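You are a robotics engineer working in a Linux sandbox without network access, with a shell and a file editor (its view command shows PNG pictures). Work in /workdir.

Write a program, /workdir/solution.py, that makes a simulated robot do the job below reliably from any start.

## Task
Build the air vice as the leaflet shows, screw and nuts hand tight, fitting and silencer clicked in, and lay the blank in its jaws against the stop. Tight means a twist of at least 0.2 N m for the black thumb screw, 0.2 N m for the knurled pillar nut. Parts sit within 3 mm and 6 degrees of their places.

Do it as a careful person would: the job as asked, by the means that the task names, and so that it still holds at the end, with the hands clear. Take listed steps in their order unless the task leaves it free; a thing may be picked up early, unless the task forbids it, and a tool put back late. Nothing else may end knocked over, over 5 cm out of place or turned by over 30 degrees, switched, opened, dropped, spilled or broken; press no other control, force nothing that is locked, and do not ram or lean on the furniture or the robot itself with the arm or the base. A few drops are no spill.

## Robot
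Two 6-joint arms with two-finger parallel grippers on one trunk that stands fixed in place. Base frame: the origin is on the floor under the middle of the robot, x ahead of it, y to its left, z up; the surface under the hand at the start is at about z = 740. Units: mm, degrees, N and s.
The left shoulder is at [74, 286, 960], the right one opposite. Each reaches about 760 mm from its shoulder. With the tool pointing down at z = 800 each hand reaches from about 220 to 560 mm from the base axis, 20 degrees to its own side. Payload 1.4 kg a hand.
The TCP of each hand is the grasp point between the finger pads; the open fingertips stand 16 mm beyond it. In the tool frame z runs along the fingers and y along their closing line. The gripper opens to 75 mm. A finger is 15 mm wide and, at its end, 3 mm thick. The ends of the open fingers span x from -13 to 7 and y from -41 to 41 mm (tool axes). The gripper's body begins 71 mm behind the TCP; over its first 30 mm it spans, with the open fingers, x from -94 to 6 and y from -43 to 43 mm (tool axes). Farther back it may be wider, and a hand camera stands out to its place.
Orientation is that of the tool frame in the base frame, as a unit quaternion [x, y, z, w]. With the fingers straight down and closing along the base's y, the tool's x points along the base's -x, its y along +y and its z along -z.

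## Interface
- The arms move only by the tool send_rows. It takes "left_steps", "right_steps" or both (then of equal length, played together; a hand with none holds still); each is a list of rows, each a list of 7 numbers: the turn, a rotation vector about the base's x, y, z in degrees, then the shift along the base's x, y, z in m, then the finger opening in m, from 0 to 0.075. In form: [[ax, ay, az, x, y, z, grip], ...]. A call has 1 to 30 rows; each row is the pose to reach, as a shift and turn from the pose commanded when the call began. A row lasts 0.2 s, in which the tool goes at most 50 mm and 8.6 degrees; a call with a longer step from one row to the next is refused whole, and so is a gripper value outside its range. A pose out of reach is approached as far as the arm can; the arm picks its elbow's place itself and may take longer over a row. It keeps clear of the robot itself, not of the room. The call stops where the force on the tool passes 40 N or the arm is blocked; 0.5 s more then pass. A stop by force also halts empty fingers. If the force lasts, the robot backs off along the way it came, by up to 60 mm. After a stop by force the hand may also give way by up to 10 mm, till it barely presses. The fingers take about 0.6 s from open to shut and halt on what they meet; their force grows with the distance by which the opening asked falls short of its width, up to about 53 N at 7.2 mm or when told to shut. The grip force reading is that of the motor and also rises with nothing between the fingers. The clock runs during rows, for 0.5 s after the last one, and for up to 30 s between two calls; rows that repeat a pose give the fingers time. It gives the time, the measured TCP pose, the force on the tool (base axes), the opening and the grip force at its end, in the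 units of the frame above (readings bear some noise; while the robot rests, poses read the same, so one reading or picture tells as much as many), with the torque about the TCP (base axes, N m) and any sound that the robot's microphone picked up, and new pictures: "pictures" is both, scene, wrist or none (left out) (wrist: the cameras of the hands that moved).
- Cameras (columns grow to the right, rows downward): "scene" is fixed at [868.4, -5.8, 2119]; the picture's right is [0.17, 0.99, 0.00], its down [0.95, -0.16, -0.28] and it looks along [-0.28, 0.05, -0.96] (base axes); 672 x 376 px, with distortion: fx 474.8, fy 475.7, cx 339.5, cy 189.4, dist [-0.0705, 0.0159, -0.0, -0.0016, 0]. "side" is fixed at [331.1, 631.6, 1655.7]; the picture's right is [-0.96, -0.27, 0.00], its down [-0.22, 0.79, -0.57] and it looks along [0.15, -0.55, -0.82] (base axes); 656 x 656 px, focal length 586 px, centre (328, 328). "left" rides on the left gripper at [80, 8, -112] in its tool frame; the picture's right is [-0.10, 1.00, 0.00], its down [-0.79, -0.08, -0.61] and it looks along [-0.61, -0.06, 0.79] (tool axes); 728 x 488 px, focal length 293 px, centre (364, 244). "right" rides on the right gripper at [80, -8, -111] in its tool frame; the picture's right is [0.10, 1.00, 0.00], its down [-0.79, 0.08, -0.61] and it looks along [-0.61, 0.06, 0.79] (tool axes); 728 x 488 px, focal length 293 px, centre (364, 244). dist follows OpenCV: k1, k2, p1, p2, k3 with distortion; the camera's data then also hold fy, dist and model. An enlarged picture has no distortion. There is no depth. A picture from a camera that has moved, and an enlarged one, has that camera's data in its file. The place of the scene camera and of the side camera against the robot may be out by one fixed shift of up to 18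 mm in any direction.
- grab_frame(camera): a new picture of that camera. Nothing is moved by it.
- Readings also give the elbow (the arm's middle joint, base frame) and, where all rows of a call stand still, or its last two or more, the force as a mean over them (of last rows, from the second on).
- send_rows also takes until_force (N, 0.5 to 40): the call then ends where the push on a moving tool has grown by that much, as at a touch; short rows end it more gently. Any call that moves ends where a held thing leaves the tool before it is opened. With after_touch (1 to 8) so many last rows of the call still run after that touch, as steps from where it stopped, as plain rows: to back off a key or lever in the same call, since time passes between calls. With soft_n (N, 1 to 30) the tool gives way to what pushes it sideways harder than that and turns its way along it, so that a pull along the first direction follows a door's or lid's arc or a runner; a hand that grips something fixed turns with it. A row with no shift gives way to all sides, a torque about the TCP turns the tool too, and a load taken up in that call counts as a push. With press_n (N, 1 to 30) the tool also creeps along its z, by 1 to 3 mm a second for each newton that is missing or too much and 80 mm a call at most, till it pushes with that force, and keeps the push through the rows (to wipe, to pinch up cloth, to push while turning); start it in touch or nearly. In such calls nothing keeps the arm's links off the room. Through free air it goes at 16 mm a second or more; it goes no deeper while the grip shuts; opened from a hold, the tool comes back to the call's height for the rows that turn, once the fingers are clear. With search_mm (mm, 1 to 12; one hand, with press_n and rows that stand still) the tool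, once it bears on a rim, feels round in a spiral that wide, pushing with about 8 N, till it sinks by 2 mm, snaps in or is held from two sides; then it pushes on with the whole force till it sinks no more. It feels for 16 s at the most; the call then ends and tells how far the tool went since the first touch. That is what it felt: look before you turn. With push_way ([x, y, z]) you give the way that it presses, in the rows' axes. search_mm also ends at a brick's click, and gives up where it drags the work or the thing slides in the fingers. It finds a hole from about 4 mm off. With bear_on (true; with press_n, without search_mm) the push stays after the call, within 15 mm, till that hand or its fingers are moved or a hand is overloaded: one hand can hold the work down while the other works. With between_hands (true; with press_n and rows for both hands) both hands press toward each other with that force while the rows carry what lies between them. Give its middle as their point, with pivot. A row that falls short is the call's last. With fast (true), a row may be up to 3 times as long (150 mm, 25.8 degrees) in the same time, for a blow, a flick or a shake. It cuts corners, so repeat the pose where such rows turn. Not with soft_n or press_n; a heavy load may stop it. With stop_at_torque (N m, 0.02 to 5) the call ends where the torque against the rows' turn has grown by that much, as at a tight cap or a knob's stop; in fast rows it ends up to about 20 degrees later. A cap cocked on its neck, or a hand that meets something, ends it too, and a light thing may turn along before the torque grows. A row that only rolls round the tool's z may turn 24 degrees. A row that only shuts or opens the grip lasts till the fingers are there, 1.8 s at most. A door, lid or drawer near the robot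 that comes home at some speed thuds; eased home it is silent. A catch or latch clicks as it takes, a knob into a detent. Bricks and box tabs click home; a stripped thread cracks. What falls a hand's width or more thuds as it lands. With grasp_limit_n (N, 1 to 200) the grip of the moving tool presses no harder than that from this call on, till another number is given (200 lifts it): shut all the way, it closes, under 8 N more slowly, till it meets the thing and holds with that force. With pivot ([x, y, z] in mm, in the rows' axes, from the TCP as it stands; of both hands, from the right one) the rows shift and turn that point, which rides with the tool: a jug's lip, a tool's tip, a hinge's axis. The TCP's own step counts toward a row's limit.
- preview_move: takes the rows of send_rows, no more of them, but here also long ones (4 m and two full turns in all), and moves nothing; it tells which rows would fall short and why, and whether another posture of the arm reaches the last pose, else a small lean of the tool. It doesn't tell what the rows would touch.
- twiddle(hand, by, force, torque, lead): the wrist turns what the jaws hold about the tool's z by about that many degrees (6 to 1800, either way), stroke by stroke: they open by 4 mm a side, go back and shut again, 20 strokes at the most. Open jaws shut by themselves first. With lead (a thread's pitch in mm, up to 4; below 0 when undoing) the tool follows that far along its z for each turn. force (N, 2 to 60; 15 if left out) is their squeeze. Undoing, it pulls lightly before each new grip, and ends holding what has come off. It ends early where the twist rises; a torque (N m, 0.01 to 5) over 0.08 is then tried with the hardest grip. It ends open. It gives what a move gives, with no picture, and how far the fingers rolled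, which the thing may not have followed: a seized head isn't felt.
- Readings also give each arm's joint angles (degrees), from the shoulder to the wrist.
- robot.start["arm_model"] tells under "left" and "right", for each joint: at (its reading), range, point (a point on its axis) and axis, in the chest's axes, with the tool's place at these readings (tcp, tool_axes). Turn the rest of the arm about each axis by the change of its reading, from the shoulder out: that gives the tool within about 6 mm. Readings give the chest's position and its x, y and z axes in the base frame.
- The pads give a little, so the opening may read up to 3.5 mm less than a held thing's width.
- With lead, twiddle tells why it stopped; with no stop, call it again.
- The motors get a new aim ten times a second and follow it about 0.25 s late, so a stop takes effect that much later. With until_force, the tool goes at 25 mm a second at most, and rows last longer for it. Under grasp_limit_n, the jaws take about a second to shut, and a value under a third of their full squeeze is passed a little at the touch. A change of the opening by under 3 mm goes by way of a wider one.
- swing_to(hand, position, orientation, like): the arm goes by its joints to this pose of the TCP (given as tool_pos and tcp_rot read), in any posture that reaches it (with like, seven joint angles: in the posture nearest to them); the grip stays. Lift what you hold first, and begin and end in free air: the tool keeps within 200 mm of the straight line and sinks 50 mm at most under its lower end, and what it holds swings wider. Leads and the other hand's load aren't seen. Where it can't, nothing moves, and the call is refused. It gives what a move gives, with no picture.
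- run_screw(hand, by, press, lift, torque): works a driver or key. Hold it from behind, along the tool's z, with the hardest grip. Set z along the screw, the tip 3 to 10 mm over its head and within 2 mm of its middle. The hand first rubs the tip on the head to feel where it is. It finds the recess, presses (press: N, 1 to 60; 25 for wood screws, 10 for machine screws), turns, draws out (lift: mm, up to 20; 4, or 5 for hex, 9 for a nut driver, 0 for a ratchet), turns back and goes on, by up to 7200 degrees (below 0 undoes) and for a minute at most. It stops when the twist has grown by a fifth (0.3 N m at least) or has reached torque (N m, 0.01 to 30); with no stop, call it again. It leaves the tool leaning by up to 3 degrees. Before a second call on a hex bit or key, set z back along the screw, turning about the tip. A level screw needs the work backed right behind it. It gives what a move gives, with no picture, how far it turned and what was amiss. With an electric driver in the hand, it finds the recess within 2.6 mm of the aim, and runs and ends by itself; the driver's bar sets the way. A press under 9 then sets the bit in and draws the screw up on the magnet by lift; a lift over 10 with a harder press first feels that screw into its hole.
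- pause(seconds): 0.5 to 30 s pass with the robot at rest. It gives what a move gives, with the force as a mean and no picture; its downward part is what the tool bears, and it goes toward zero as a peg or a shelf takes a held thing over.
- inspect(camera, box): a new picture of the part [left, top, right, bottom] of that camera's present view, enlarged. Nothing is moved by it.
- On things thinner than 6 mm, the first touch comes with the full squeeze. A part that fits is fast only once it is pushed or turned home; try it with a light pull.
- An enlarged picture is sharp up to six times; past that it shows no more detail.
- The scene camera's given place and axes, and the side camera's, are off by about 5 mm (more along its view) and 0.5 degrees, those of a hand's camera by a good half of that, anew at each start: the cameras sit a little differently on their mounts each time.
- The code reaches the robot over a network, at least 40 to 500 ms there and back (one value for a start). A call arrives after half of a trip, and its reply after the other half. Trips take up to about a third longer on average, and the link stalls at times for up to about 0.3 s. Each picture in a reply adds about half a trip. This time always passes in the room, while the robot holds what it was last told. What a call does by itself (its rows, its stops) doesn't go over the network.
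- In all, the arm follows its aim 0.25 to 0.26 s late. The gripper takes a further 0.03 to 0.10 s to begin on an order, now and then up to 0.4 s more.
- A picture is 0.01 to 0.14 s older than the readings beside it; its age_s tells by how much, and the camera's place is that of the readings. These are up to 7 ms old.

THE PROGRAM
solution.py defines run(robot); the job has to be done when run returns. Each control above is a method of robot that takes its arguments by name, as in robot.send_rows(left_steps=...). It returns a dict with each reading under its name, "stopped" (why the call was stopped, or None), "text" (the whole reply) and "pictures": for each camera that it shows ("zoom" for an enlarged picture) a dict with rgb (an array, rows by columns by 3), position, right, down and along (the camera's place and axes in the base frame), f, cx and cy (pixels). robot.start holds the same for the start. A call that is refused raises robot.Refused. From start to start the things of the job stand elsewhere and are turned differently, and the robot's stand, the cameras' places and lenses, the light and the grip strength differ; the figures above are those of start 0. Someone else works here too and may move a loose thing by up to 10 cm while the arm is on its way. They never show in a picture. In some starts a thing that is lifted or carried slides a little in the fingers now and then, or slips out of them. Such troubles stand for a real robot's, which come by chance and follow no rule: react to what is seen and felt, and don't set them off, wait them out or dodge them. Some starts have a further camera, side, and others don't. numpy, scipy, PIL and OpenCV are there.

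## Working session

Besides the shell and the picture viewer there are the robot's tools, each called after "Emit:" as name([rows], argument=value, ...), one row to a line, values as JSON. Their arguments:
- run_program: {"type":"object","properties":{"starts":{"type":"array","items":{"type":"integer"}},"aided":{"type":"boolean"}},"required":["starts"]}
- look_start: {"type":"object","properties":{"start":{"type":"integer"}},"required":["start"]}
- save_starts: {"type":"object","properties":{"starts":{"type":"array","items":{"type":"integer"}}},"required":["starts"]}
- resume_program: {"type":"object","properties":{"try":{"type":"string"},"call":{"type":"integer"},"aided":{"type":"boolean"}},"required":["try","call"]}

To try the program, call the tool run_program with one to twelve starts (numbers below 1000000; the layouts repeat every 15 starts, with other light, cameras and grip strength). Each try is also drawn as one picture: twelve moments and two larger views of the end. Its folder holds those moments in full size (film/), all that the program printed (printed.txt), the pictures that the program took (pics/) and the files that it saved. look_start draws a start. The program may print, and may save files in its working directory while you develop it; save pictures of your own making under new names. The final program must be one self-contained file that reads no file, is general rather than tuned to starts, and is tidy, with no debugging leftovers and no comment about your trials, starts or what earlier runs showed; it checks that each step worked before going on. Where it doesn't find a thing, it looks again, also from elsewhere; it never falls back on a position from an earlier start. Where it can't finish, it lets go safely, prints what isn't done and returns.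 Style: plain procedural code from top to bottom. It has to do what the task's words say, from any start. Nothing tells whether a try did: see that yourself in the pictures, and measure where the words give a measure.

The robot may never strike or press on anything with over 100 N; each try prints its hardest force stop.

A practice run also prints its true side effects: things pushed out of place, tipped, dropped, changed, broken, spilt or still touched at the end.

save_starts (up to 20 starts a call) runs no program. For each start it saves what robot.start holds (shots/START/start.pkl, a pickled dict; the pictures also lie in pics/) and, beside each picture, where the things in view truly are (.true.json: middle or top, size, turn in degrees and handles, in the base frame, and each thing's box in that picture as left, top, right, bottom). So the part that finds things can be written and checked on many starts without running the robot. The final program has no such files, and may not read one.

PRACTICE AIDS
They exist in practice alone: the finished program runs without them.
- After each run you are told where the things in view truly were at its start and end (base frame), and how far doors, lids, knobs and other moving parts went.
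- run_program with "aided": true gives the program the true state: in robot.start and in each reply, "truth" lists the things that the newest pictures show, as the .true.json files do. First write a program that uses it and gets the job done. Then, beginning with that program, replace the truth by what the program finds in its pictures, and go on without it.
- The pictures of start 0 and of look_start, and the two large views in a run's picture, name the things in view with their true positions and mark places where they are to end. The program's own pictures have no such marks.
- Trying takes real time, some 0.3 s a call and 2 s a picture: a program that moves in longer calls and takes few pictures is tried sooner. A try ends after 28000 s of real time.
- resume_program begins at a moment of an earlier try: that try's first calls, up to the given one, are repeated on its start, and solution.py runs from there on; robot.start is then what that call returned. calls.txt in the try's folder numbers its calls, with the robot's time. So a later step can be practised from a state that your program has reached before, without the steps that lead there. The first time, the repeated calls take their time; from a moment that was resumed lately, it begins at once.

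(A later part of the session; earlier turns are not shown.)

```bash
cd /workdir/dev; cat s3_vision.py s4_arm.py
```

```text
# ---------------------------------------------------------------- fitting shapes to pictures

def make_view(picture, correction=np.eye(4)):
    """A picture with its camera's pose in the map."""
    u, _, vt = np.linalg.svd(np.column_stack([picture["right"], picture["down"], picture["along"]]))
    image = np.ascontiguousarray(picture["rgb"])
    f, cx, cy = picture["f"], picture["cx"] - 0.5, picture["cy"] - 0.5
    if picture.get("dist") is not None:
        lens = np.array([[f, 0, cx], [0, picture.get("fy", f), cy], [0, 0, 1]])
        plain = np.array([[f, 0, cx], [0, f, cy], [0, 0, 1]])
        image = cv2.undistort(image, lens, np.asarray(picture["dist"], float), None, plain)
    read = pose(u @ vt, picture["position"])
    return dict(read=read, T=correction @ read, f=f, c=np.array([cx, cy]), image=image,
                size=np.array(image.shape[1::-1]), cache={})


def project(view, points):
    local = apply(inv(view["T"]), points)
    return local[..., :2] / np.maximum(local[..., 2:], 1) * view["f"] + view["c"], local[..., 2]


def sight(view, pixel):
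    return unit(view["T"][:3, :3] @ np.r_[(pixel - view["c"]) / view["f"], 1])


def on_level(view, pixel, z):
    ray = sight(view, pixel)
    return view["T"][:3, 3] + ray * (z - view["T"][2, 3]) / min(ray[2], -0.02)


def middle(thing):
    return apply(thing["T"], SHAPES[thing["kind"]]["middle"])


def halved(view, level):
    """The picture, halved so many times."""
    if level == 0:
        return view["image"]
    if level not in view["cache"]:
        view["cache"][level] = cv2.pyrDown(halved(view, level - 1).astype(np.float32))
    return view["cache"][level]


def outline(thing, eye):
    """A thing's sharp edges and its round flanks as seen from eye: points, directions, spacing."""
    model = SHAPES[thing["kind"]]
    points, directions = [model["points"]], [model["directions"]]
    eye = apply(inv(thing["T"]), eye)
    for F, r0, z0, r1, z1 in model["cones"]:
        x, y, z = (eye - F[:3, 3]) @ F[:3, :3]
        cosine = (r0 + (r1 - r0) * (z - z0) / (z1 - z0)) / (np.hypot(x, y) + 1e-6)
        for side in (-1, 1) if abs(cosine) < 0.9 else ():
            a = np.arctan2(y, x) + side * np.arccos(cosine)
            ends = apply(F, [[r * np.cos(a), r * np.sin(a), h] for r, h in ((r0, z0), (r1, z1))])
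            flank, along = line_points(*ends, 0.7)
            points.append(flank)
            directions.append(along)
    points = np.vstack(points)
    gaps = np.r_[model["gaps"], np.full(len(points) - len(model["gaps"]), 0.7)]
    return apply(thing["T"], points), np.vstack(directions) @ thing["T"][:3, :3].T, gaps


def hidden(points, eye, solids):
    """Which points the solids hide from eye."""
    covered = np.zeros(len(points), bool)
    length = np.linalg.norm(points - eye, axis=1)
    rays = (points - eye) / length[:, None]
    for solid in solids:
        model, grown = SHAPES[solid["kind"]], solid.get("grown", -0.05)
        to = middle(solid) - eye
        near = np.flatnonzero((to @ to - (rays @ to) ** 2 < (model["radius"] + 3) ** 2) & ~covered)
        if not len(near):
            continue
        start, ways = apply(inv(solid["T"]), eye), rays[near] @ solid["T"][:3, :3]
        to = model["centres"] - start
        i, k = np.nonzero((to * to).sum(1) - (ways @ to.T) ** 2 < (model["radii"] + 2) ** 2)
        outside = (model["planes"][..., :3] @ start + model["planes"][..., 3] - grown)[k]
        slope = np.einsum("npc,nc->np", model["planes"][k, :, :3], ways[i])
        cut = -outside / np.where(np.abs(slope) < 1e-9, 1e-9, slope)
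        enter = np.where(slope <= -1e-9, cut, 0).max(1, initial=0)
        leave = np.where(slope > -1e-9, cut, 1e9).min(1, initial=1e9)
        covered[near[i[enter < np.minimum(leave, length[near[i]])]]] = True
    return covered


def visible_edges(view, things, blockers, pixels=4.0, most=500):
    """Edge points of the things that the view should show: points, directions, the things' doubts."""
    eye = view["T"][:3, 3]
    parts = [outline(thing, eye) for thing in things]
    points, directions, gaps = (np.concatenate(column) for column in zip(*parts))
    doubts = np.concatenate([np.full(len(p[0]), t.get("doubt", 0) if len(things) > 1 else 0)
                             for p, t in zip(parts, things)])
    at, depth = project(view, points)
    share = np.linalg.norm(project(view, points + directions * gaps[:, None])[0] - at, axis=1) / pixels
    share = np.minimum(share, 1) * ((depth > 20) & (at > 3).all(1) & (at < view["size"] - 4).all(1))
    share *= min(1, 2 * most / (share.sum() + 1e-9))
    keep = np.flatnonzero(np.arange(len(share)) * 0.618034 % 1 < share)
    keep = keep[~hidden(points[keep], eye, list(things) + list(blockers))]
    return points[keep], directions[keep], doubts[keep]


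def edge_normals(view, points, directions):
    at = project(view, points)[0]
    along = unit(project(view, points + 0.05 * directions)[0] - at)
    return at, along[:, ::-1] * [-1, 1]


def edges_across(view, at, normals, reach):
    """For each pixel, the offsets and strengths (0 to 1) of the sharp steps along its normal."""
    level = int(np.clip(np.log2(reach / 5), 0, 3))
    scale = 2 ** level
    steps = np.arange(-int(reach / scale) - 5, int(reach / scale) + 6)
    grid = at[:, None] / scale + steps[:, None] * normals[:, None]
    image = halved(view, level)
    rows = [cv2.remap(image, (grid + side * (normals[:, ::-1] * [1, -1])[:, None]).astype(np.float32), None,
                      cv2.INTER_LINEAR, borderMode=cv2.BORDER_REPLICATE).astype(np.float32)
            for side in (-1.8, -0.6, 0.6, 1.8)]
    kernel = np.array([[0.10, 0.08, -0.25, -0.55, 0, 0.55, 0.25, -0.08, -0.10]], np.float32)
    step = np.linalg.norm(cv2.filter2D(sum(rows) / 4, -1, kernel), axis=2)[:, 3:-3]
    slant = np.linalg.norm(cv2.blur(rows[3] + rows[2] - rows[1] - rows[0], (3, 1)), axis=2)[:, 4:-4] / 4
    before, here, after = step[:, :-2], step[:, 1:-1], step[:, 2:]
    peak = (here > before) & (here >= after)
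    offsets = steps[4:-4] + np.where(peak, (after - before) / (2 * (2 * here - before - after) + 1e-6), 0)
    grain = view_grain(view) / scale ** 0.7 + 0.8
    power = (here / (grain + 1.2 * slant)) ** 3
    strength = peak * power / (1 + power) * (here > 0.3 * cv2.dilate(here, np.ones((1, 9), np.uint8)))
    return offsets * scale, strength * (0.7 + 0.3 * here / (here + 6 * grain))


def view_grain(view):
    if "grain" not in view["cache"]:
        rows = view["image"][::6].astype(np.float32)
        view["cache"]["grain"] = 0.9 * np.median(np.linalg.norm(rows[:, 2:] - rows[:, :-2], axis=2))
    return view["cache"]["grain"]


def moved(things, X):
    return [dict(thing, T=X @ thing["T"]) for thing in things]


def fit(things, views, blockers, prior, pivot, reach, start=np.eye(4), most=500):
    """Finds the motion X of the things, taken as one body, that lays their edges on the pictures'.

    prior is X's covariance about pivot, reach how far off (mm) start may be. Gives X, what the
    pictures alone know of it, the share of the edges that were found and their number.
    """
    X, stiffness = start, np.linalg.inv(prior)
    scales = [view["f"] / np.linalg.norm(apply(X, pivot) - view["T"][:3, 3]) for view in views]
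    stages = int(np.clip(np.ceil(np.log2(reach * max(scales) / 2)), 1, 5))
    for stage in range(stages + 1):
        if stage in (0, stages - 1):
            seen = [visible_edges(view, moved(things, X), blockers, most=most) for view in views]
            seen_at = X
        data = []
        for view, scale, (points, directions, doubts) in zip(views, scales, seen):
            if len(points) > 3:
                since = X @ inv(seen_at)
                width = 2.0 if stage == stages else max(reach * scale / 2 ** stage, 2.5)
                at, normals = edge_normals(view, apply(since, points), directions @ since[:3, :3].T)
                slack = doubts * view["f"] / project(view, points)[1]
                data.append((view, apply(inv(seen_at), points), at, normals, np.hypot(width / 2, slack), slack,
                             *edges_across(view, at, normals, width + min(2 * slack.max(), 5))))
        for _ in range(4):
            known, pull, found, count = np.zeros((6, 6)), np.zeros(6), 0.0, 0
            for view, points, at, normals, width, slack, offsets, strength in data:
                points = apply(X, points)
                now, depth = project(view, points)
                miss = offsets - ((now - at) * normals).sum(1)[:, None]
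                weights = strength * np.exp(-0.5 * (miss / width[:, None]) ** 2)
                total = weights.sum(1)
                error = (weights ** 2 * miss).sum(1) / ((weights ** 2).sum(1) + 1e-12)
                push = np.c_[normals * view["f"], -((now - view["c"]) * normals).sum(1)] / depth[:, None]
                push = push @ view["T"][:3, :3].T
                J = np.c_[push, np.cross(points - apply(X, pivot), push)]
                trust = total ** 2 / (total ** 2 + 0.08) / (0.6 * width ** 3 + 12 * slack ** 2)
                known += J.T @ (J * trust[:, None])
                pull += J.T @ (trust * error)
                found += np.minimum(weights.max(1) * 1.4, 1).sum()
                count += len(points)
            twist = np.linalg.solve(known + stiffness, pull - stiffness @ pose_twist(X, pivot))
            X = twist_pose(twist, apply(X, pivot)) @ X
    twist = pose_twist(X, pivot)
    odd = max(twist @ stiffness @ twist - 16, 0)
    return dict(X=X, known=known, support=found / max(count, 1) - 0.006 * odd, count=count)


def edge_maps(view, level):
    """Eight maps (0 to 255) of how clearly an edge of each direction runs close by each pixel."""
    if ("edges", level) not in view["cache"]:
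        image = halved(view, level).astype(np.float32)
        image = cv2.GaussianBlur(image, (0, 0), 0.7) - 0.9 * cv2.GaussianBlur(image, (0, 0), 2.2)
        gx, gy = cv2.Sobel(image, -1, 1, 0), cv2.Sobel(image, -1, 0, 1)
        xx, yy, xy = (cv2.transform(g, np.ones((1, 3))) for g in (gx * gx, gy * gy, gx * gy))
        energy = np.hypot(xx - yy, 2 * xy) + 1e-6
        clear = energy / (energy + (3.2 * view_grain(view) / 1.6 ** level + 7) ** 2)
        clear *= energy > 0.25 * cv2.dilate(energy, np.ones((5, 5), np.uint8))
        cosine, sine = (xx - yy) / energy, 2 * xy / energy
        maps = []
        for angle in np.arange(8) * np.pi / 4:
            match = np.clip((cosine * float(np.cos(angle)) + sine * float(np.sin(angle)) - 0.55) * 3, 0, 1)
            near = cv2.GaussianBlur(cv2.dilate(match * clear, np.ones((3, 3), np.uint8)), (0, 0), 1.0)
            maps.append(np.clip(near - 0.6 * cv2.blur(near, (21, 21)), 0, 1) * 255)
        view["cache"]["edges", level] = np.array(maps, np.uint8)
    return view["cache"]["edges", level]


def edge_scores(view, points, directions, level, reach):
    """How well the edge points match the picture for each shift (in pixels of that level)."""
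    stride = len(points) // 200 + 1
    at, normals = edge_normals(view, points[::stride], directions[::stride])
    channels = np.rint(np.arctan2(normals[:, 1], normals[:, 0]) * 8 / np.pi).astype(int) % 8
    maps, total = edge_maps(view, level), np.zeros((2 * reach + 1,) * 2, np.uint16)
    for channel, (u, v) in zip(channels, np.rint(at / 2 ** level - reach).astype(int).tolist()):
        u0, u1, v0, v1 = max(u, 0), min(u + len(total), maps.shape[2]), max(v, 0), min(v + len(total), maps.shape[1])
        if u0 < u1 and v0 < v1:
            total[v0 - v:v1 - v, u0 - u:u1 - u] += maps[channel, v0:v1, u0:u1]
    return total / (255 * len(at))


def search(things, views, blockers, prior, pivot, tries, level=1):
    """Like fit, where the prior is too wide for it: tries poses from the prior in the first view."""
    view, random = views[0], np.random.default_rng(1)
    points, directions, _ = visible_edges(view, things, blockers, 4.0, 200)
    if len(points) < 8:
        return dict(X=np.eye(4), known=np.zeros((6, 6)), support=0.0, count=0)
    centre = points[np.linalg.norm(points - np.median(points, axis=0), axis=1).argmin()]
    home, depth = project(view, centre)
    H = np.array([project(view, apply(twist_pose(1e-3 * e, pivot), centre))[0] - home for e in np.eye(6)]).T * 1e3
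    in_picture = H @ prior @ H.T
    gain = prior @ H.T @ np.linalg.inv(in_picture)
    reach = int(min(3.2 * np.sqrt(np.linalg.eigvalsh(in_picture).max()), 220) / 2 ** level) + 2
    shifts = (np.mgrid[-reach:reach + 1, -reach:reach + 1][::-1].transpose(1, 2, 0)) * 2 ** level
    unlikely = 0.004 * ((shifts @ np.linalg.inv(in_picture)) * shifts).sum(2)
    guesses = []
    for i in range(tries):
        twist = np.linalg.cholesky(prior) @ random.standard_normal(6) * (i > 0)
        twist -= gain @ H @ twist
        X = twist_pose(twist, pivot)
        scores = edge_scores(view, apply(X, points), directions @ X[:3, :3].T, level, reach) - unlikely
        aim = project(view, apply(X, centre))[0] + shifts.reshape(-1, 2)[scores.argmax()]
        for _ in range(2):
            twist += gain @ (aim - project(view, apply(twist_pose(twist, pivot), centre))[0])
        guesses.append((scores.max(), twist_pose(twist, pivot)))
    guesses.sort(key=lambda guess: -guess[0])
    fits = [fit(things, views, blockers, prior, pivot, 5 * 2 ** level * depth / view["f"], X, 250)
            for _, X in guesses[:1 + tries // 12]]
    best = max(fits, key=lambda f: f["support"] * min(1, f["count"] / (0.6 * len(points))))
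    return fit(things, views, blockers, prior, pivot, 3 * depth / view["f"], best["X"])


# ---------------------------------------------------------------- the arms' geometry

LIMITS = np.array([[-125, -60, 20, -85, -80, -115], [125, 112, 165, 85, 80, 115]], float)
FRICTION = np.array([0.45, 1.5, 1.1, 1.05, 0.75, 0.6])  # degrees by which each joint trails its command
DRAG = np.array([0, 0, 0, 0.5, 0.5, 0.5])  # rows by which the wrist's joints lag behind the others
STIFFNESS = np.array([80, 80, 80, 10, 10, 10]) * 1000 * np.radians(1) ** 2  # N mm per square degree
WRIST = np.array([-44.0, 0.0, -166.3])
OFFSET, UPPER_ARM, FOREARM, CROOK, WRIST_LINK = 20.0, 264.0, 252.24, 13.76, 74.0
SPAN, OPEN = 514.0, 75.0
PAD = np.array([0.0, 0.0, 10.0])  # the point of the tool frame that pinches
FLEX = 0.45  # mm that the arm bends, unseen by its motors, for each newton of push


def tool_pose(arm, angles):
    """The tool's pose at these joint angles, and its twist for a degree of each joint."""
    links = ((0, 0, 0), (OFFSET, 0, 0), (0, 0, UPPER_ARM), ry(-CROOK) @ (0, 0, FOREARM), (0, 0, WRIST_LINK), (0, 0, 0))
    T, axes, points = pose(p=arm.shoulder), [], []
    for link, axis, angle in zip(links, (2, 1, 1, 1, 0, 2), np.radians(angles)):
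        T = T @ pose(rot(np.eye(3)[axis] * angle), link)
        axes.append(T[:3, axis])
        points.append(T[:3, 3])
    T = T @ pose(p=-WRIST)
    return T, np.radians(np.vstack([np.cross(axes, T[:3, 3] - points).T, np.transpose(axes)]))


def joint_angles(arm, T):
    """The joint angles for one tool pose or a stack of them, and by how much (mm) the arm is too short."""
    R = T[..., :3, :3]
    x, y, z = np.moveaxis(R @ WRIST + T[..., :3, 3] - arm.shoulder, -1, 0)
    swing = np.arctan2(y, x)
    c, s = np.cos(swing)[..., None], np.sin(swing)[..., None]
    outward, sideways = c * R[..., 0, :] + s * R[..., 1, :], c * R[..., 1, :] - s * R[..., 0, :]
    pitch = np.arctan2(outward[..., 2], R[..., 2, 2]) % (2 * np.pi)
    out, up = np.hypot(x, y) - OFFSET - WRIST_LINK * np.sin(pitch), z - WRIST_LINK * np.cos(pitch)
    span = np.clip(np.hypot(out, up), 20, SPAN)
    elbow = np.arccos((span ** 2 - UPPER_ARM ** 2 - FOREARM ** 2) / (2 * UPPER_ARM * FOREARM))
    shoulder = np.arctan2(out, up) - np.arctan2(FOREARM * np.sin(elbow), UPPER_ARM + FOREARM * np.cos(elbow))
    elbow = elbow + np.radians(CROOK)
    angles = [swing, shoulder, elbow, pitch - shoulder - elbow, -np.arcsin(np.clip(sideways[..., 2], -1, 1)),
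              np.arctan2(sideways[..., 0], sideways[..., 1])]
    return np.degrees(np.stack(angles, -1)), np.hypot(out, up) - SPAN


def make_arm(name, side):
    """An arm. Its error, which the hand camera measures, is a shift, six joint offsets and a sag."""
    return SimpleNamespace(
        name=name, side=side, shoulder=np.array([60.0, 300 * side, 960]), camera=None, local=np.eye(4),
        error=np.r_[np.zeros(9), 0.3], doubt=np.diag(np.square([18, 18, 3, 0.8, 0.8, 0.8, 2.2, 1.8, 2.8, 0.3])),
        angles=None, sent=None, grip=OPEN, opening=OPEN, held=None, load=np.zeros(6), trim=np.zeros(6), parked=False)


def sag(angles):
    """How much the arm's weight bends each joint, relatively."""
    upper, fore, wrist = np.moveaxis(np.sin(np.radians(np.cumsum(angles[..., 1:4], -1) - (0, CROOK, 0))), -1, 0)
    return np.stack([0 * upper, upper + 0.6 * fore + 0.2 * wrist, 1.5 * fore + 0.45 * wrist, wrist, 0 * upper, 0 * upper], -1)


def hand(arm, angles=None):
    """Where the tool truly is at these joint readings, or at the present ones."""
    angles = arm.angles if angles is None else angles
    return arm.local @ shifted(tool_pose(arm, angles + arm.error[3:9] + arm.error[9] * sag(angles))[0], arm.error[:3])


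def readings_for(arm, T):
    """The joint readings that put the tool at a pose or a stack of them, and the room left to the arm's limits."""
    T = pose(p=-arm.error[:3]) @ inv(arm.local) @ T
    angles, short = joint_angles(arm, T)
    angles = angles - arm.error[3:9]
    angles = angles - arm.error[9] * sag(angles)
    room = np.minimum(np.minimum(angles - LIMITS[0], LIMITS[1] - angles).min(-1), -short)
    return np.clip(angles, *LIMITS), room
```

```bash
cd /workdir/dev; cat s5_find.py s6_move.py
```

```text
# ---------------------------------------------------------------- finding things

def overhead(views, area, scale=1.6):
    """Joins views from one place into one that looks straight down on area (x0, x1, y0, y1).

    The first view is the widest, and the others take over its brightness.
    """
    eye = views[0]["T"][:3, 3]
    size = np.array([area[3] - area[2], area[1] - area[0]]) * scale // 2 * 2
    top = dict(T=pose(rz(90) @ DOWN, eye), f=scale * (eye[2] - TABLE), size=size.astype(int), cache={},
               c=np.array([area[3] - eye[1], area[1] - eye[0]]) * scale)
    total, weights = 0, 0
    for i, view in enumerate(views):
        to, of = (np.array([[v["f"], 0, v["c"][0]], [0, v["f"], v["c"][1]], [0, 0, 1]]) @ v["T"][:3, :3].T
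                  for v in (top, view))
        ramp = np.minimum(*np.meshgrid(*(np.minimum(np.arange(n), np.arange(n)[::-1]) for n in view["size"])))
        layers = np.dstack([view["image"], np.minimum(ramp, 25)]).astype(np.uint8)
        layers = cv2.warpPerspective(layers, to @ np.linalg.inv(of), top["size"])
        image, weight = layers[..., :3].astype(np.float32), layers[..., 3:].astype(np.float32)
        if i == 0:
            wide, total, weights = image, image * 0.5, np.full_like(weight, 0.5)
        both = (weight[::8, ::8, 0] > 0) & (wide[::8, ::8, 1] > 0)
        if i and both.any():
            total += image * np.median((wide[::8, ::8][both] + 1) / (image[::8, ::8][both] + 1), axis=0) * weight
            weights += weight
    top["image"] = np.clip(total / weights, 0, 255).astype(np.uint8)
    return top


# Colours are logarithms of red / green, green / blue and green, less the table's: (mean, tolerance).
STEEL, BLACK = ((-0.23, -0.29, 0.5), (0.08, 0.1, 0.6)), ((-0.23, -0.31, -0.5), (0.08, 0.1, 0.45))
TINTS = dict(base=((-0.33, -0.42, 0), (0.12, 0.12, 0.5)), rack=((-0.03, 0.01, 0.22), (0.08, 0.12, 0.14)),
             fixed=BLACK, screw=BLACK, slider=((0.8, -0.1, -0.5), (0.35, 0.25, 0.9)),
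             keeper=((-0.1, 0.4, 0.5), (0.16, 0.45, 0.7)), guard=((-0.05, 0.85, 0.4), (0.13, 0.3, 0.6)),
             pin=((0.4, 0.3, 0), (0.15, 0.3, 0.6)), fitting=((-0.8, -0.85, -0.2), (0.35, 0.35, 1.1)),
             silencer=((0.1, 0.55, -0.1), (0.12, 0.25, 0.7)), table=((0, 0, 0), (0.08, 0.12, 0.8)))
KINDS = dict(cylinder=1, slider=1, fixed=1, blank=1, guard=1, keeper=2, soft=2, screw=1, nut=4, spacer=1, pin=1,
             fitting=1, silencer=1, dowel=2)
LOOK_ALIKE = dict(base=[0, 180], rack=[0, 180], keeper=[0, 180], fixed=[0, 180], blank=[0, 90])


def tint_map(top, kind):
    """How well (0 to 1) each pixel of the halved view has the colour of that kind of thing."""
    if "colours" not in top["cache"]:
        colours = cv2.transform(np.log(halved(top, 1) + 3), np.array([[1.0, -1, 0], [0, 1, -1], [0, 1, 0]]))
        sample = colours[::4, ::4].reshape(-1, 3)
        wood = sample[(np.abs(sample[:, :2] - (0.28, 0.33)) < (0.14, 0.15)).all(1)]
        colours -= np.float32(np.median(wood, axis=0) if len(wood) else (0.27, 0.31, 4.8))
        sample = colours[::8, ::8]
        wood = np.float32((np.abs(sample) < (0.1, 0.15, 0.8)).all(2))
        light = cv2.GaussianBlur(sample[..., 2] * wood, (0, 0), 14) / (cv2.GaussianBlur(wood, (0, 0), 14) + 1e-3)
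        colours[..., 2] -= cv2.resize(light, colours.shape[1::-1])
        top["cache"]["colours"] = colours
    mean, tolerance = np.float32(TINTS.get(kind, STEEL))
    odd = cv2.transform(np.square((top["cache"]["colours"] - mean) / tolerance), np.ones((1, 3)))
    return np.exp(-0.5 * odd * np.sqrt(odd))


def paint(mask, pixels, value):
    cv2.fillConvexPoly(mask, cv2.convexHull(np.rint(pixels).clip(-9999, 9999).astype(np.int32)), value)
    return mask


def table_top(top):
    """Marks in the view where things on the table may show, and gives the table's corners."""
    wood = cv2.morphologyEx(np.uint8(tint_map(top, "table") > 0.3), cv2.MORPH_OPEN, np.ones((9, 9)))
    rim = max(cv2.findContours(wood, cv2.RETR_EXTERNAL, cv2.CHAIN_APPROX_SIMPLE)[0], key=cv2.contourArea)
    top["table"] = cv2.dilate(paint(0 * wood, rim, 1), np.ones((31, 31)))
    return np.array([on_level(top, 2.0 * pixel, TABLE) for pixel in cv2.convexHull(rim)[:, 0]])


def unexplained(top, things):
    """1 where the halved view shows none of the known things, or only the rack's board."""
    mask = cv2.erode(np.uint8(halved(top, 1)[..., 1] > 0), np.ones((7, 7)))
    for thing in things:
        for piece in SHAPES[thing["kind"]]["pieces"][thing["kind"] == "rack":]:
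            paint(mask, project(top, apply(thing["T"], piece))[0] / 2, 0)
    return mask


def rests(kind):
    """The poses in which a thing can lie on a level surface, the upright one first."""
    model = SHAPES[kind]
    volumes = [ConvexHull(piece).volume for piece in model["pieces"]]
    planes = ConvexHull(model["corners"] - np.average(model["centres"], 0, volumes)).equations
    ups = [UP]
    for plane in planes:
        up = -plane[:3] if kind not in ROUND else np.array([np.hypot(*plane[:2]), 0, -plane[2]])
        if plane[3] > planes[planes[:, :3] @ plane[:3] > 0.7, 3].max() - 0.01 and max(ups @ up) < 0.99:
            ups.append(up)
    return [resting(kind, turn_onto(up + (1e-6, 0, 0), UP)) for up in ups]


def resting(kind, R):
    """The pose with that turn which puts a thing on z = 0, its middle over the origin."""
    model = SHAPES[kind]
    return pose(R, -np.r_[(R @ model["middle"])[:2], (model["corners"] @ R[2]).min()])


def stencil(kind, rest):
    """What shows of a thing from straight above: edge points, their directions, points just inside and outside."""
    thing, eye = dict(kind=kind, T=rest), UP * 900
    points, directions, gaps = outline(thing, eye)
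    shown = ~hidden(points, eye, [thing]) & (np.abs(directions[:, 2]) < 0.95)
    length = np.cumsum(gaps * shown)
    chosen = np.searchsorted(length, (np.arange(70) + 0.5) / 70 * length[-1])
    points, directions = points[chosen], directions[chosen]
    across = unit(np.cross(directions, UP)) * np.clip(SHAPES[kind]["radius"] / 20, 2.5, 5)
    beside = np.vstack([points + across, points - across])
    inside = hidden(eye + (beside - eye) * 1.2, eye, [thing])
    return points, directions, beside[inside][::2], beside[~inside][::2]


def sightings(top, tint, kind, rest, most):
    """The best places for a thing in that rest: score, pose about a point of it, that point's height and pixel."""
    points, directions, inside, outside = stencil(kind, rest)
    anchor, extent = points.mean(0), np.ptp(points[:, :2], axis=0)
    offsets, depth = np.vstack([points, inside, outside]) - anchor, top["T"][2, 3] - TABLE - anchor[2]
    maps = np.concatenate([edge_maps(top, 1), np.uint8(tint * 255)[None]]).ravel()
    likely = cv2.blur(tint, (int(0.5 * extent.min()) + 4,) * 2) * top["table"]
    stride = 1 if extent.max() < 40 else 2
    pixels = np.argwhere(likely[::stride, ::stride] > (0.22 if extent.max() > 100 else 0.1))[:, ::-1] * stride
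    parallax = np.rint(offsets[:, 2, None, None] / depth * (pixels - top["c"] / 2)).astype(np.int32)
    spots = (pixels + parallax) @ [1, tint.shape[1]]
    best, turns = np.zeros(len(pixels)), np.zeros(len(pixels))
    span = 45 if kind == "leaflet" else 0.1 if kind in ROUND and abs(rest[2, 2]) > 0.99 else 180
    for turn in np.arange(-span, span, np.clip(300 / extent.max(), 1.4, 15)):
        axes = rz(-turn) @ top["T"][:3, :2]
        along, channels = directions @ axes, np.full(len(offsets), 8)
        channels[:len(along)] = np.rint(np.arctan2(along[:, 0], -along[:, 1]) * 8 / np.pi) % 8
        at = np.rint(offsets @ axes * top["f"] / 2 / depth).astype(int) @ [1, tint.shape[1]] + channels * tint.size
        under = np.split(maps.take(at[:, None] + spots, mode="clip"), [len(points), len(points) + len(inside)])
        edges, within, beyond = (rows.sum(0, dtype=np.uint16) / (255 * max(len(rows), 1)) for rows in under)
        score = (edges + 0.05) * (within - 0.5 * beyond)
        turns[score > best] = turn
        best = np.maximum(best, score)
    found = []
    while len(found) < most and best.max(initial=0) > 0.03:
        i = best.argmax()
        found.append((best[i], pose(rz(turns[i])) @ shifted(rest, -anchor), anchor[2], 2.0 * pixels[i]))
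        best[np.linalg.norm(pixels - pixels[i], axis=1) < max(10, 0.25 * extent.min())] = 0
    return found


def levels(things, kind, T):
    """The heights at which a thing with its foot about there may stand."""
    found = {0}
    for thing in things:
        x, y, _ = apply(inv(thing["T"]), T[:3, 3])
        if thing["kind"] == "rack" and abs(x) < 140 and abs(y) < 57:
            found = {RACK_TOP} | (found if abs(x) > 130 or abs(y) > 47 or lean(T) > 5 else set())
            if kind in ROUND and min(np.hypot(x - hole[0], y - hole[1]) for hole in RACK_HOLES) < 3:
                found.add(dict(pin=4, dowel=4, screw=4, silencer=8, fitting=8).get(kind, RACK_TOP))
        if thing["kind"] == "base" and abs(x) < 135 and abs(y) < 65:
            found = {DECK, RAIL} | (found if lean(T) > 5 else set())
    return found


def candidates(top, others, things, kind, poses, most):
    """Things of a kind that the view from above shows besides the known ones."""
    tint = tint_map(top, kind)
    if kind not in ("rack", "slider", "fitting", "silencer"):
        tint = np.maximum(tint, (tint_map(top, "table") < 0.1) * np.where(halved(top, 1)[..., 1] > 215, 0.7, 0.4))
    tint = np.float32(tint * unexplained(top, things))
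    seen = sorted((s for rest in poses for s in sightings(top, tint, kind, rest, most)), key=lambda s: -s[0])
    found = []
    for score, T, height, pixel in seen[:most + len(poses) - 1]:
        for level, turn in itertools.product((0, 4, 8, RACK_TOP, DECK, RAIL), LOOK_ALIKE.get(kind, [0])):
            thing = dict(kind=kind, T=shifted(T, on_level(top, pixel, TABLE + level + height)), doubt=1.5)
            thing["T"] = about(rz(turn), middle(thing)) @ thing["T"]
            if level in levels(things, kind, thing["T"]):
                loose = 0.3 if lean(T) < 1 else 6
                prior = spread((3, 3, 15 if kind == "base" else loose), (loose, loose, 5))
                result = fit([thing], [top] + others, things, prior, middle(thing), 3)
                clear = (result["support"] + score) * min(1, result["count"] / 12) - 0.1 * (lean(T) > 1)
                found.append(dict(thing, T=result["X"] @ thing["T"], clear=clear))
    return found


def inside(points, thing, grown=0.0):
    """Which points lie within the thing."""
    planes = SHAPES[thing["kind"]]["planes"]
    return (planes[..., :3] @ apply(inv(thing["T"]), points).T + planes[..., 3:] < grown).all(1).any(0)


def overlap(eye, one, other):
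    """Whether two things that were seen from eye can only be two readings of the same thing."""
    def covered(a, b):
        points = apply(a["T"], SHAPES[a["kind"]]["corners"]) * 0.6 + 0.4 * middle(a)
        return hidden(eye + 1.2 * (points - eye), eye, [b]).mean() + 2 * inside(points, b).mean()
    return max(covered(one, other), covered(other, one)) > 0.45


def find(top, others, things, wanted, lying, least):
    """Adds to things the clearest sightings of the wanted kinds, up to their numbers."""
    found = []
    for kind, number in wanted.items():
        poses = [T for i, T in enumerate(rests(kind)) if i == 0 or lying or kind == "nut" and lean(T) > 170]
        poses += [resting(kind, ry(angle)) for angle in (25, 45, 65, 135) if lying and kind in ROUND]
        if len(of_kind(things, kind)) < number:
            found += candidates(top, others, things, kind, poses, number + 2)
    before = len(things)
    for thing in sorted(found, key=lambda thing: -thing["clear"]):
        if (thing["clear"] > least and len(of_kind(things, thing["kind"])) < wanted[thing["kind"]]
                and not any(overlap(top["T"][:3, 3], thing, other) for other in things[before:])):
            things.append(thing)


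def of_kind(things, kind):
    return [thing for thing in things if thing["kind"] == kind]


# ---------------------------------------------------------------- keeping clear

CELL, MAP_CORNER, MAP_SIZE = 2.0, np.array([-100.0, -1000.0]), (600, 1000)
WALL = 1300


def cells(points):
    index = np.rint((points[..., :2] - MAP_CORNER) / CELL).astype(np.int32)
    return index[..., 0].clip(0, MAP_SIZE[0] - 1), index[..., 1].clip(0, MAP_SIZE[1] - 1)


def footprint(points):
    return paint(np.zeros(MAP_SIZE, np.uint8), np.transpose(cells(points))[:, ::-1], 1)


def height_map(world, without=None):
    """The height of what stands at each place: things, the robot's own beam, and whatever is beside the table."""
    heights = np.full(MAP_SIZE, TABLE, np.float32)
    x, y = (MAP_CORNER[i] + CELL * np.arange(MAP_SIZE[i]) for i in (0, 1))
    low, high = world.table.min(0), world.table.max(0)
    heights[np.ix_(x > low[0] + 60, (y < low[1] - 35) | (y > high[1] + 35))] = WALL
    heights[np.ix_(x < 170, np.abs(y) < 410)] = 925
    for thing in world.things:
        model = SHAPES[thing["kind"]]
        for piece, planes in zip(model["pieces"], model["planes"] @ inv(thing["T"])) if thing is not without else ():
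            rows, columns = cells(apply(thing["T"], piece))
            window = np.s_[rows.min():rows.max() + 1, columns.min():columns.max() + 1]
            mask = paint(np.zeros(heights[window].shape, np.uint8), np.c_[columns - columns.min(), rows - rows.min()], 1)
            top = apply(thing["T"], piece)[:, 2].max()
            for a, b, c, d in planes[planes[:, 2] > 0.3]:
                top = np.minimum(top, -(a * x[window[0], None] + b * y[window[1]] + d) / c)
            heights[window] = np.maximum(heights[window], top * mask)
    return heights


def widened(heights, margin):
    size = 2 * int(margin / CELL) + 1
    return cv2.dilate(heights, cv2.getStructuringElement(cv2.MORPH_ELLIPSE if size < 15 else cv2.MORPH_RECT, (size, size)))


def hand_points(narrow, wide):
    """Points of the hand (tool frame) that must stay clear while its opening is between the two."""
    points = []
    for z, x0, thickness in ((16, -6, 2.7), (8, -12, 4), (0, -18, 5.2), (-11, -27, 7), (-22, -37, 12), (-33, -47, 17),
                             (-44, -66, 22), (-54, -97, 29)):
        across = np.linspace(narrow / 2 + 1, wide / 2 + thickness, int((wide - narrow + 2 * thickness) / 20) + 2)
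        points += itertools.product(np.linspace(x0, 6.5, int((6 - x0) / 11) + 2), np.r_[across, -across], [z])
    points += itertools.product((-99, -65, -30, 9), (-47, -16, 16, 47), [-62])
    ball = unit(np.array(list(itertools.product((-1, 0, 1), repeat=3)), float))
    camera = np.vstack([(87, 0, -118) + ball * (25, 32, 25), (48, 0, -118) + ball[::2] * 18])
    return np.vstack([points, camera, drum(38, -240, -150, -44)[::2]])


def lift_needed(heights, poses, points):
    """How far each pose must be raised for the points to be above the heights."""
    placed = np.float32(points) @ np.float32(poses[..., :3, :3]).swapaxes(-1, -2) + np.float32(poses[..., None, :3, 3])
    return (heights[cells(placed)] - placed[..., 2]).max(-1)


# ---------------------------------------------------------------- moving

class Trouble(Exception):
    """A step did not work out."""


def take(world, reply):
    """Notes the readings of a reply."""
    for arm in world.arms:
        angles = np.delete(reply[arm.name + "_joint angles"], 2) - (0, 0, 0, 0, 90, 0)
        angles = angles * (-arm.side, 1, 1, 1, -arm.side, -arm.side)
        T, J = tool_pose(arm, angles)
        arm.angles = angles + np.linalg.pinv(J[:3]) @ (reply[arm.name + "_tool_pos"] - T[:3, 3])
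        arm.opening = reply[arm.name + "_opening"]
        arm.force, arm.moment = np.array(reply[arm.name + "_force"]), np.array(reply[arm.name + "_moment"])
    for sound in re.findall("snap|click|pop", " ".join(re.findall("heard:.*", reply["text"]))):
        world.clicked = sound != "pop"
    return reply


def strain(arm, angles, wrench):
    """How far each joint's command must lead for the tool to exert a force (N) and torque (N mm)."""
    return tool_pose(arm, angles)[1].T @ wrench / STIFFNESS


def drive(world, arm, commands, grips=None, **stop):
    """Sends joint commands, a row each, or several where the step is too long. Tells whether a torque ended them."""
    poses, openings = [arm.sent], [arm.grip]
    for angles, grip in zip(commands, np.broadcast_to(arm.grip if grips is None else grips, len(commands))):
        last = poses[-1]
        step = pose_twist(tool_pose(arm, angles)[0] @ inv(last), last[:3, 3])
        count = int(max(np.linalg.norm(step[:3]) / 140, np.degrees(np.linalg.norm(step[3:])) / 25)) + 1
        poses += [twist_pose(step * (i + 1) / count, last[:3, 3]) @ last for i in range(count)]
        openings += [float(np.clip(grip, 0, OPEN))] * count
    ends = list(range(len(poses), 1, -30))[::-1]
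    for first, end in zip([1] + ends, ends):
        rows = [np.r_[np.degrees(rotvec(T[:3, :3] @ arm.sent[:3, :3].T)), (T - arm.sent)[:3, 3] / 1000, grip / 1000].tolist()
                for T, grip in zip(poses[first:end], openings[first:end])]
        reply = take(world, world.robot.send_rows(**{arm.name + "_steps": rows}, fast=True, **stop))
        arm.sent, arm.grip, arm.parked = poses[end - 1], openings[end - 1], False
        if reply["stopped"]:
            arm.sent = tool_pose(arm, arm.angles)[0]
            if "torque" not in reply["stopped"]:
                raise Trouble(reply["stopped"])
            return True
    return False


def at_rest(arm, angles):
    """The command that holds the arm at these readings with no joint straining against its friction."""
    droop = (-0.07, 1.03, -0.05, 0.48, 0, 0) - sag(angles) * (0, 0.73, 0, 0.42, 0, 0)
    return angles - droop + arm.trim + strain(arm, angles, arm.load)


def along(arm, path, push=0.0):
    """The commands that take the arm through these readings, each joint led by its friction, pushing down (N)."""
    steps = np.diff(np.vstack([arm.angles, path]), axis=0)
    leads = np.clip(steps * len(path) / 0.1, -1, 1) * FRICTION + steps * DRAG
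    return [at_rest(arm, angles) + lead + strain(arm, angles, np.r_[-push * UP, 0, 0, 0]) for angles, lead in zip(path, leads)]


def eased(steps):
    """Shares from 0 to 1, slow at both ends."""
    return 0.5 - 0.5 * np.cos(np.linspace(0, np.pi, int(steps) + 3))


def straight(arm, goal, step):
    """Readings on the straight way from where the tool is to goal, about step mm apart."""
    start = hand(arm)
    twist = pose_twist(goal @ inv(start), start[:3, 3])
    shares = eased(max(np.linalg.norm(twist[:3]), 150 * np.linalg.norm(twist[3:])) / step)[1:]
    return readings_for(arm, np.array([twist_pose(twist * share, start[:3, 3]) @ start for share in shares]))[0]


def glide(world, arm, goal, step=10.0, grip=None):
    """Goes straight to goal, to within a few mm."""
    path = straight(arm, goal, step)
    drive(world, arm, along(arm, [*path, path[-1]]), grip)


def run_in(arm, aim, tip, start):
    """The change of the joints that shifts the tip to `start` and in which every joint takes a fair part."""
    J = lever(tip) @ tool_pose(arm, aim)[1]
    changes = np.array([(-0.7, 0, elbow, 0, 0, -1.5) for elbow in np.arange(0.5, 6, 0.25)])
    changes[:, [1, 3, 4]] = np.linalg.solve(J[:3, [1, 3, 4]], (start - changes @ J[:3].T).T).T
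    least = np.minimum(changes[:, 1:4] / (-1.2, 1.5, -1.5), 1).min(1)
    return changes[np.argmax(15 * least - np.degrees(np.linalg.norm(changes @ J[3:].T, axis=1)))]


def alight(world, arm, goal, way=(), grip=None, free=True, start=10 * UP):
    """Comes down on goal from `start` beside it, after the readings of way.

    All joints ease in together from the same side each time, so that their error repeats. Where
    goal is in free air, that error is trimmed out for the next moves.
    """
    aim = readings_for(arm, goal)[0]
    change = run_in(arm, aim, goal[:3, :3] @ (arm.held["in_hand"][:3, 3] if arm.held else PAD), start)
    top, last = np.clip(aim + change, *LIMITS), way[-1] if len(way) else arm.angles
    commands = along(arm, [*way, *(last + np.outer((0.4, 0.8, 1, 1), top - last))])
    shares = np.r_[np.linspace(1, 0, 6)[1:] ** 2, 0]
    commands += [at_rest(arm, aim + (share + step * DRAG) * (top - aim)) - np.sign(change) * FRICTION
                 for share, step in zip(shares, np.diff(np.r_[1, shares]))] + [at_rest(arm, aim)]
    drive(world, arm, commands, np.where(np.arange(len(commands)) < len(way) // 2, arm.grip, arm.grip if grip is None else grip))
    if free:
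        miss = aim - arm.angles
        arm.trim = 0.97 * arm.trim + 0.25 * miss * (np.abs(miss).max() < 1.5)
    trace("alight", (hand(arm) - goal)[:3, 3].round(1), arm.trim.round(1), "J3 %d" % aim[2], free)


def folded(arm, swing):
    """The joint angles of the arm drawn in, and swung outward by so many degrees."""
    return np.array([swing * arm.side, 2, 104, 74, 0, 0.0])


def sweep(first, last):
    """Joint angles from first to last, easing in and out, and how far along each is."""
    share = eased((np.abs(last - first) / (7, 6, 9, 12, 12, 14)).max())
    return first + np.outer(share, last - first), share


def way_to(world, arm, goal, grip=None):
    """Readings that take the tool up, across over everything, and down to just above goal."""
    if arm.parked:
        drive(world, arm, sweep(arm.angles, folded(arm, 15))[0][::2])
    arm.local = np.eye(4)
    start = hand(arm)
    points = hand_points(min(arm.opening, grip or OPEN), max(arm.opening, grip or 0))
    if arm.held:
        points = np.vstack([points, apply(arm.held["in_hand"], SHAPES[arm.held["kind"]]["corners"])])
    heights = height_map(world)
    heights = widened(np.where(heights < WALL, heights, np.float32(TABLE)), 24) + 25
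    ends = np.array([start, goal])
    for _ in range(5):
        first, last = readings_for(arm, ends)[0]
        across, share = sweep(first, last)
        lifts = lift_needed(heights, np.array([hand(arm, angles) for angles in across]), points).clip(0, 120)
        if lifts.max() < 2:
            break
        ends[:, 2, 3] += [(lifts * np.minimum(2 - 2 * share, 1)).max(), (lifts * np.minimum(2 * share, 1)).max()]
    rise, fall = ends[:, 2, 3] - (start[2, 3], goal[2, 3])
    up = [shifted(start, UP * z) for z in (4, 10, 20, 35, *range(55, 500, 25)) if z < rise - 5]
    down = [shifted(goal, UP * z) for z in range(12, 500, 25) if z < fall][::-1]
    return [readings_for(arm, T)[0] for T in up] + list(across) + [readings_for(arm, T)[0] for T in down]


def travel(world, arm, goal, grip=None):
    alight(world, arm, goal, way_to(world, arm, shifted(goal, UP * 10), grip), grip)


def descend(world, arm, goal, grip=None):
    """Goes straight to just above goal and alights on it."""
    alight(world, arm, goal, straight(arm, shifted(goal, UP * 14), 12), grip, free=False)


def swing_aside(world, arm):
    """Sends the arm to its place beside the shoulder."""
    T = pose(rz(80 * arm.side) @ DOWN, (90, 520 * arm.side, 980))
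    take(world, world.robot.swing_to(hand=arm.name, position=T[:3, 3].tolist(),
                                     orientation=Rotation.from_matrix(T[:3, :3]).as_quat().tolist()))
    arm.sent, arm.parked = T, True


def park(world, arm):
    """Takes the arm out of the way."""
    if not arm.parked:
        drive(world, arm, along(arm, way_to(world, arm, hand(arm, folded(arm, 15)))))
        swing_aside(world, arm)
```

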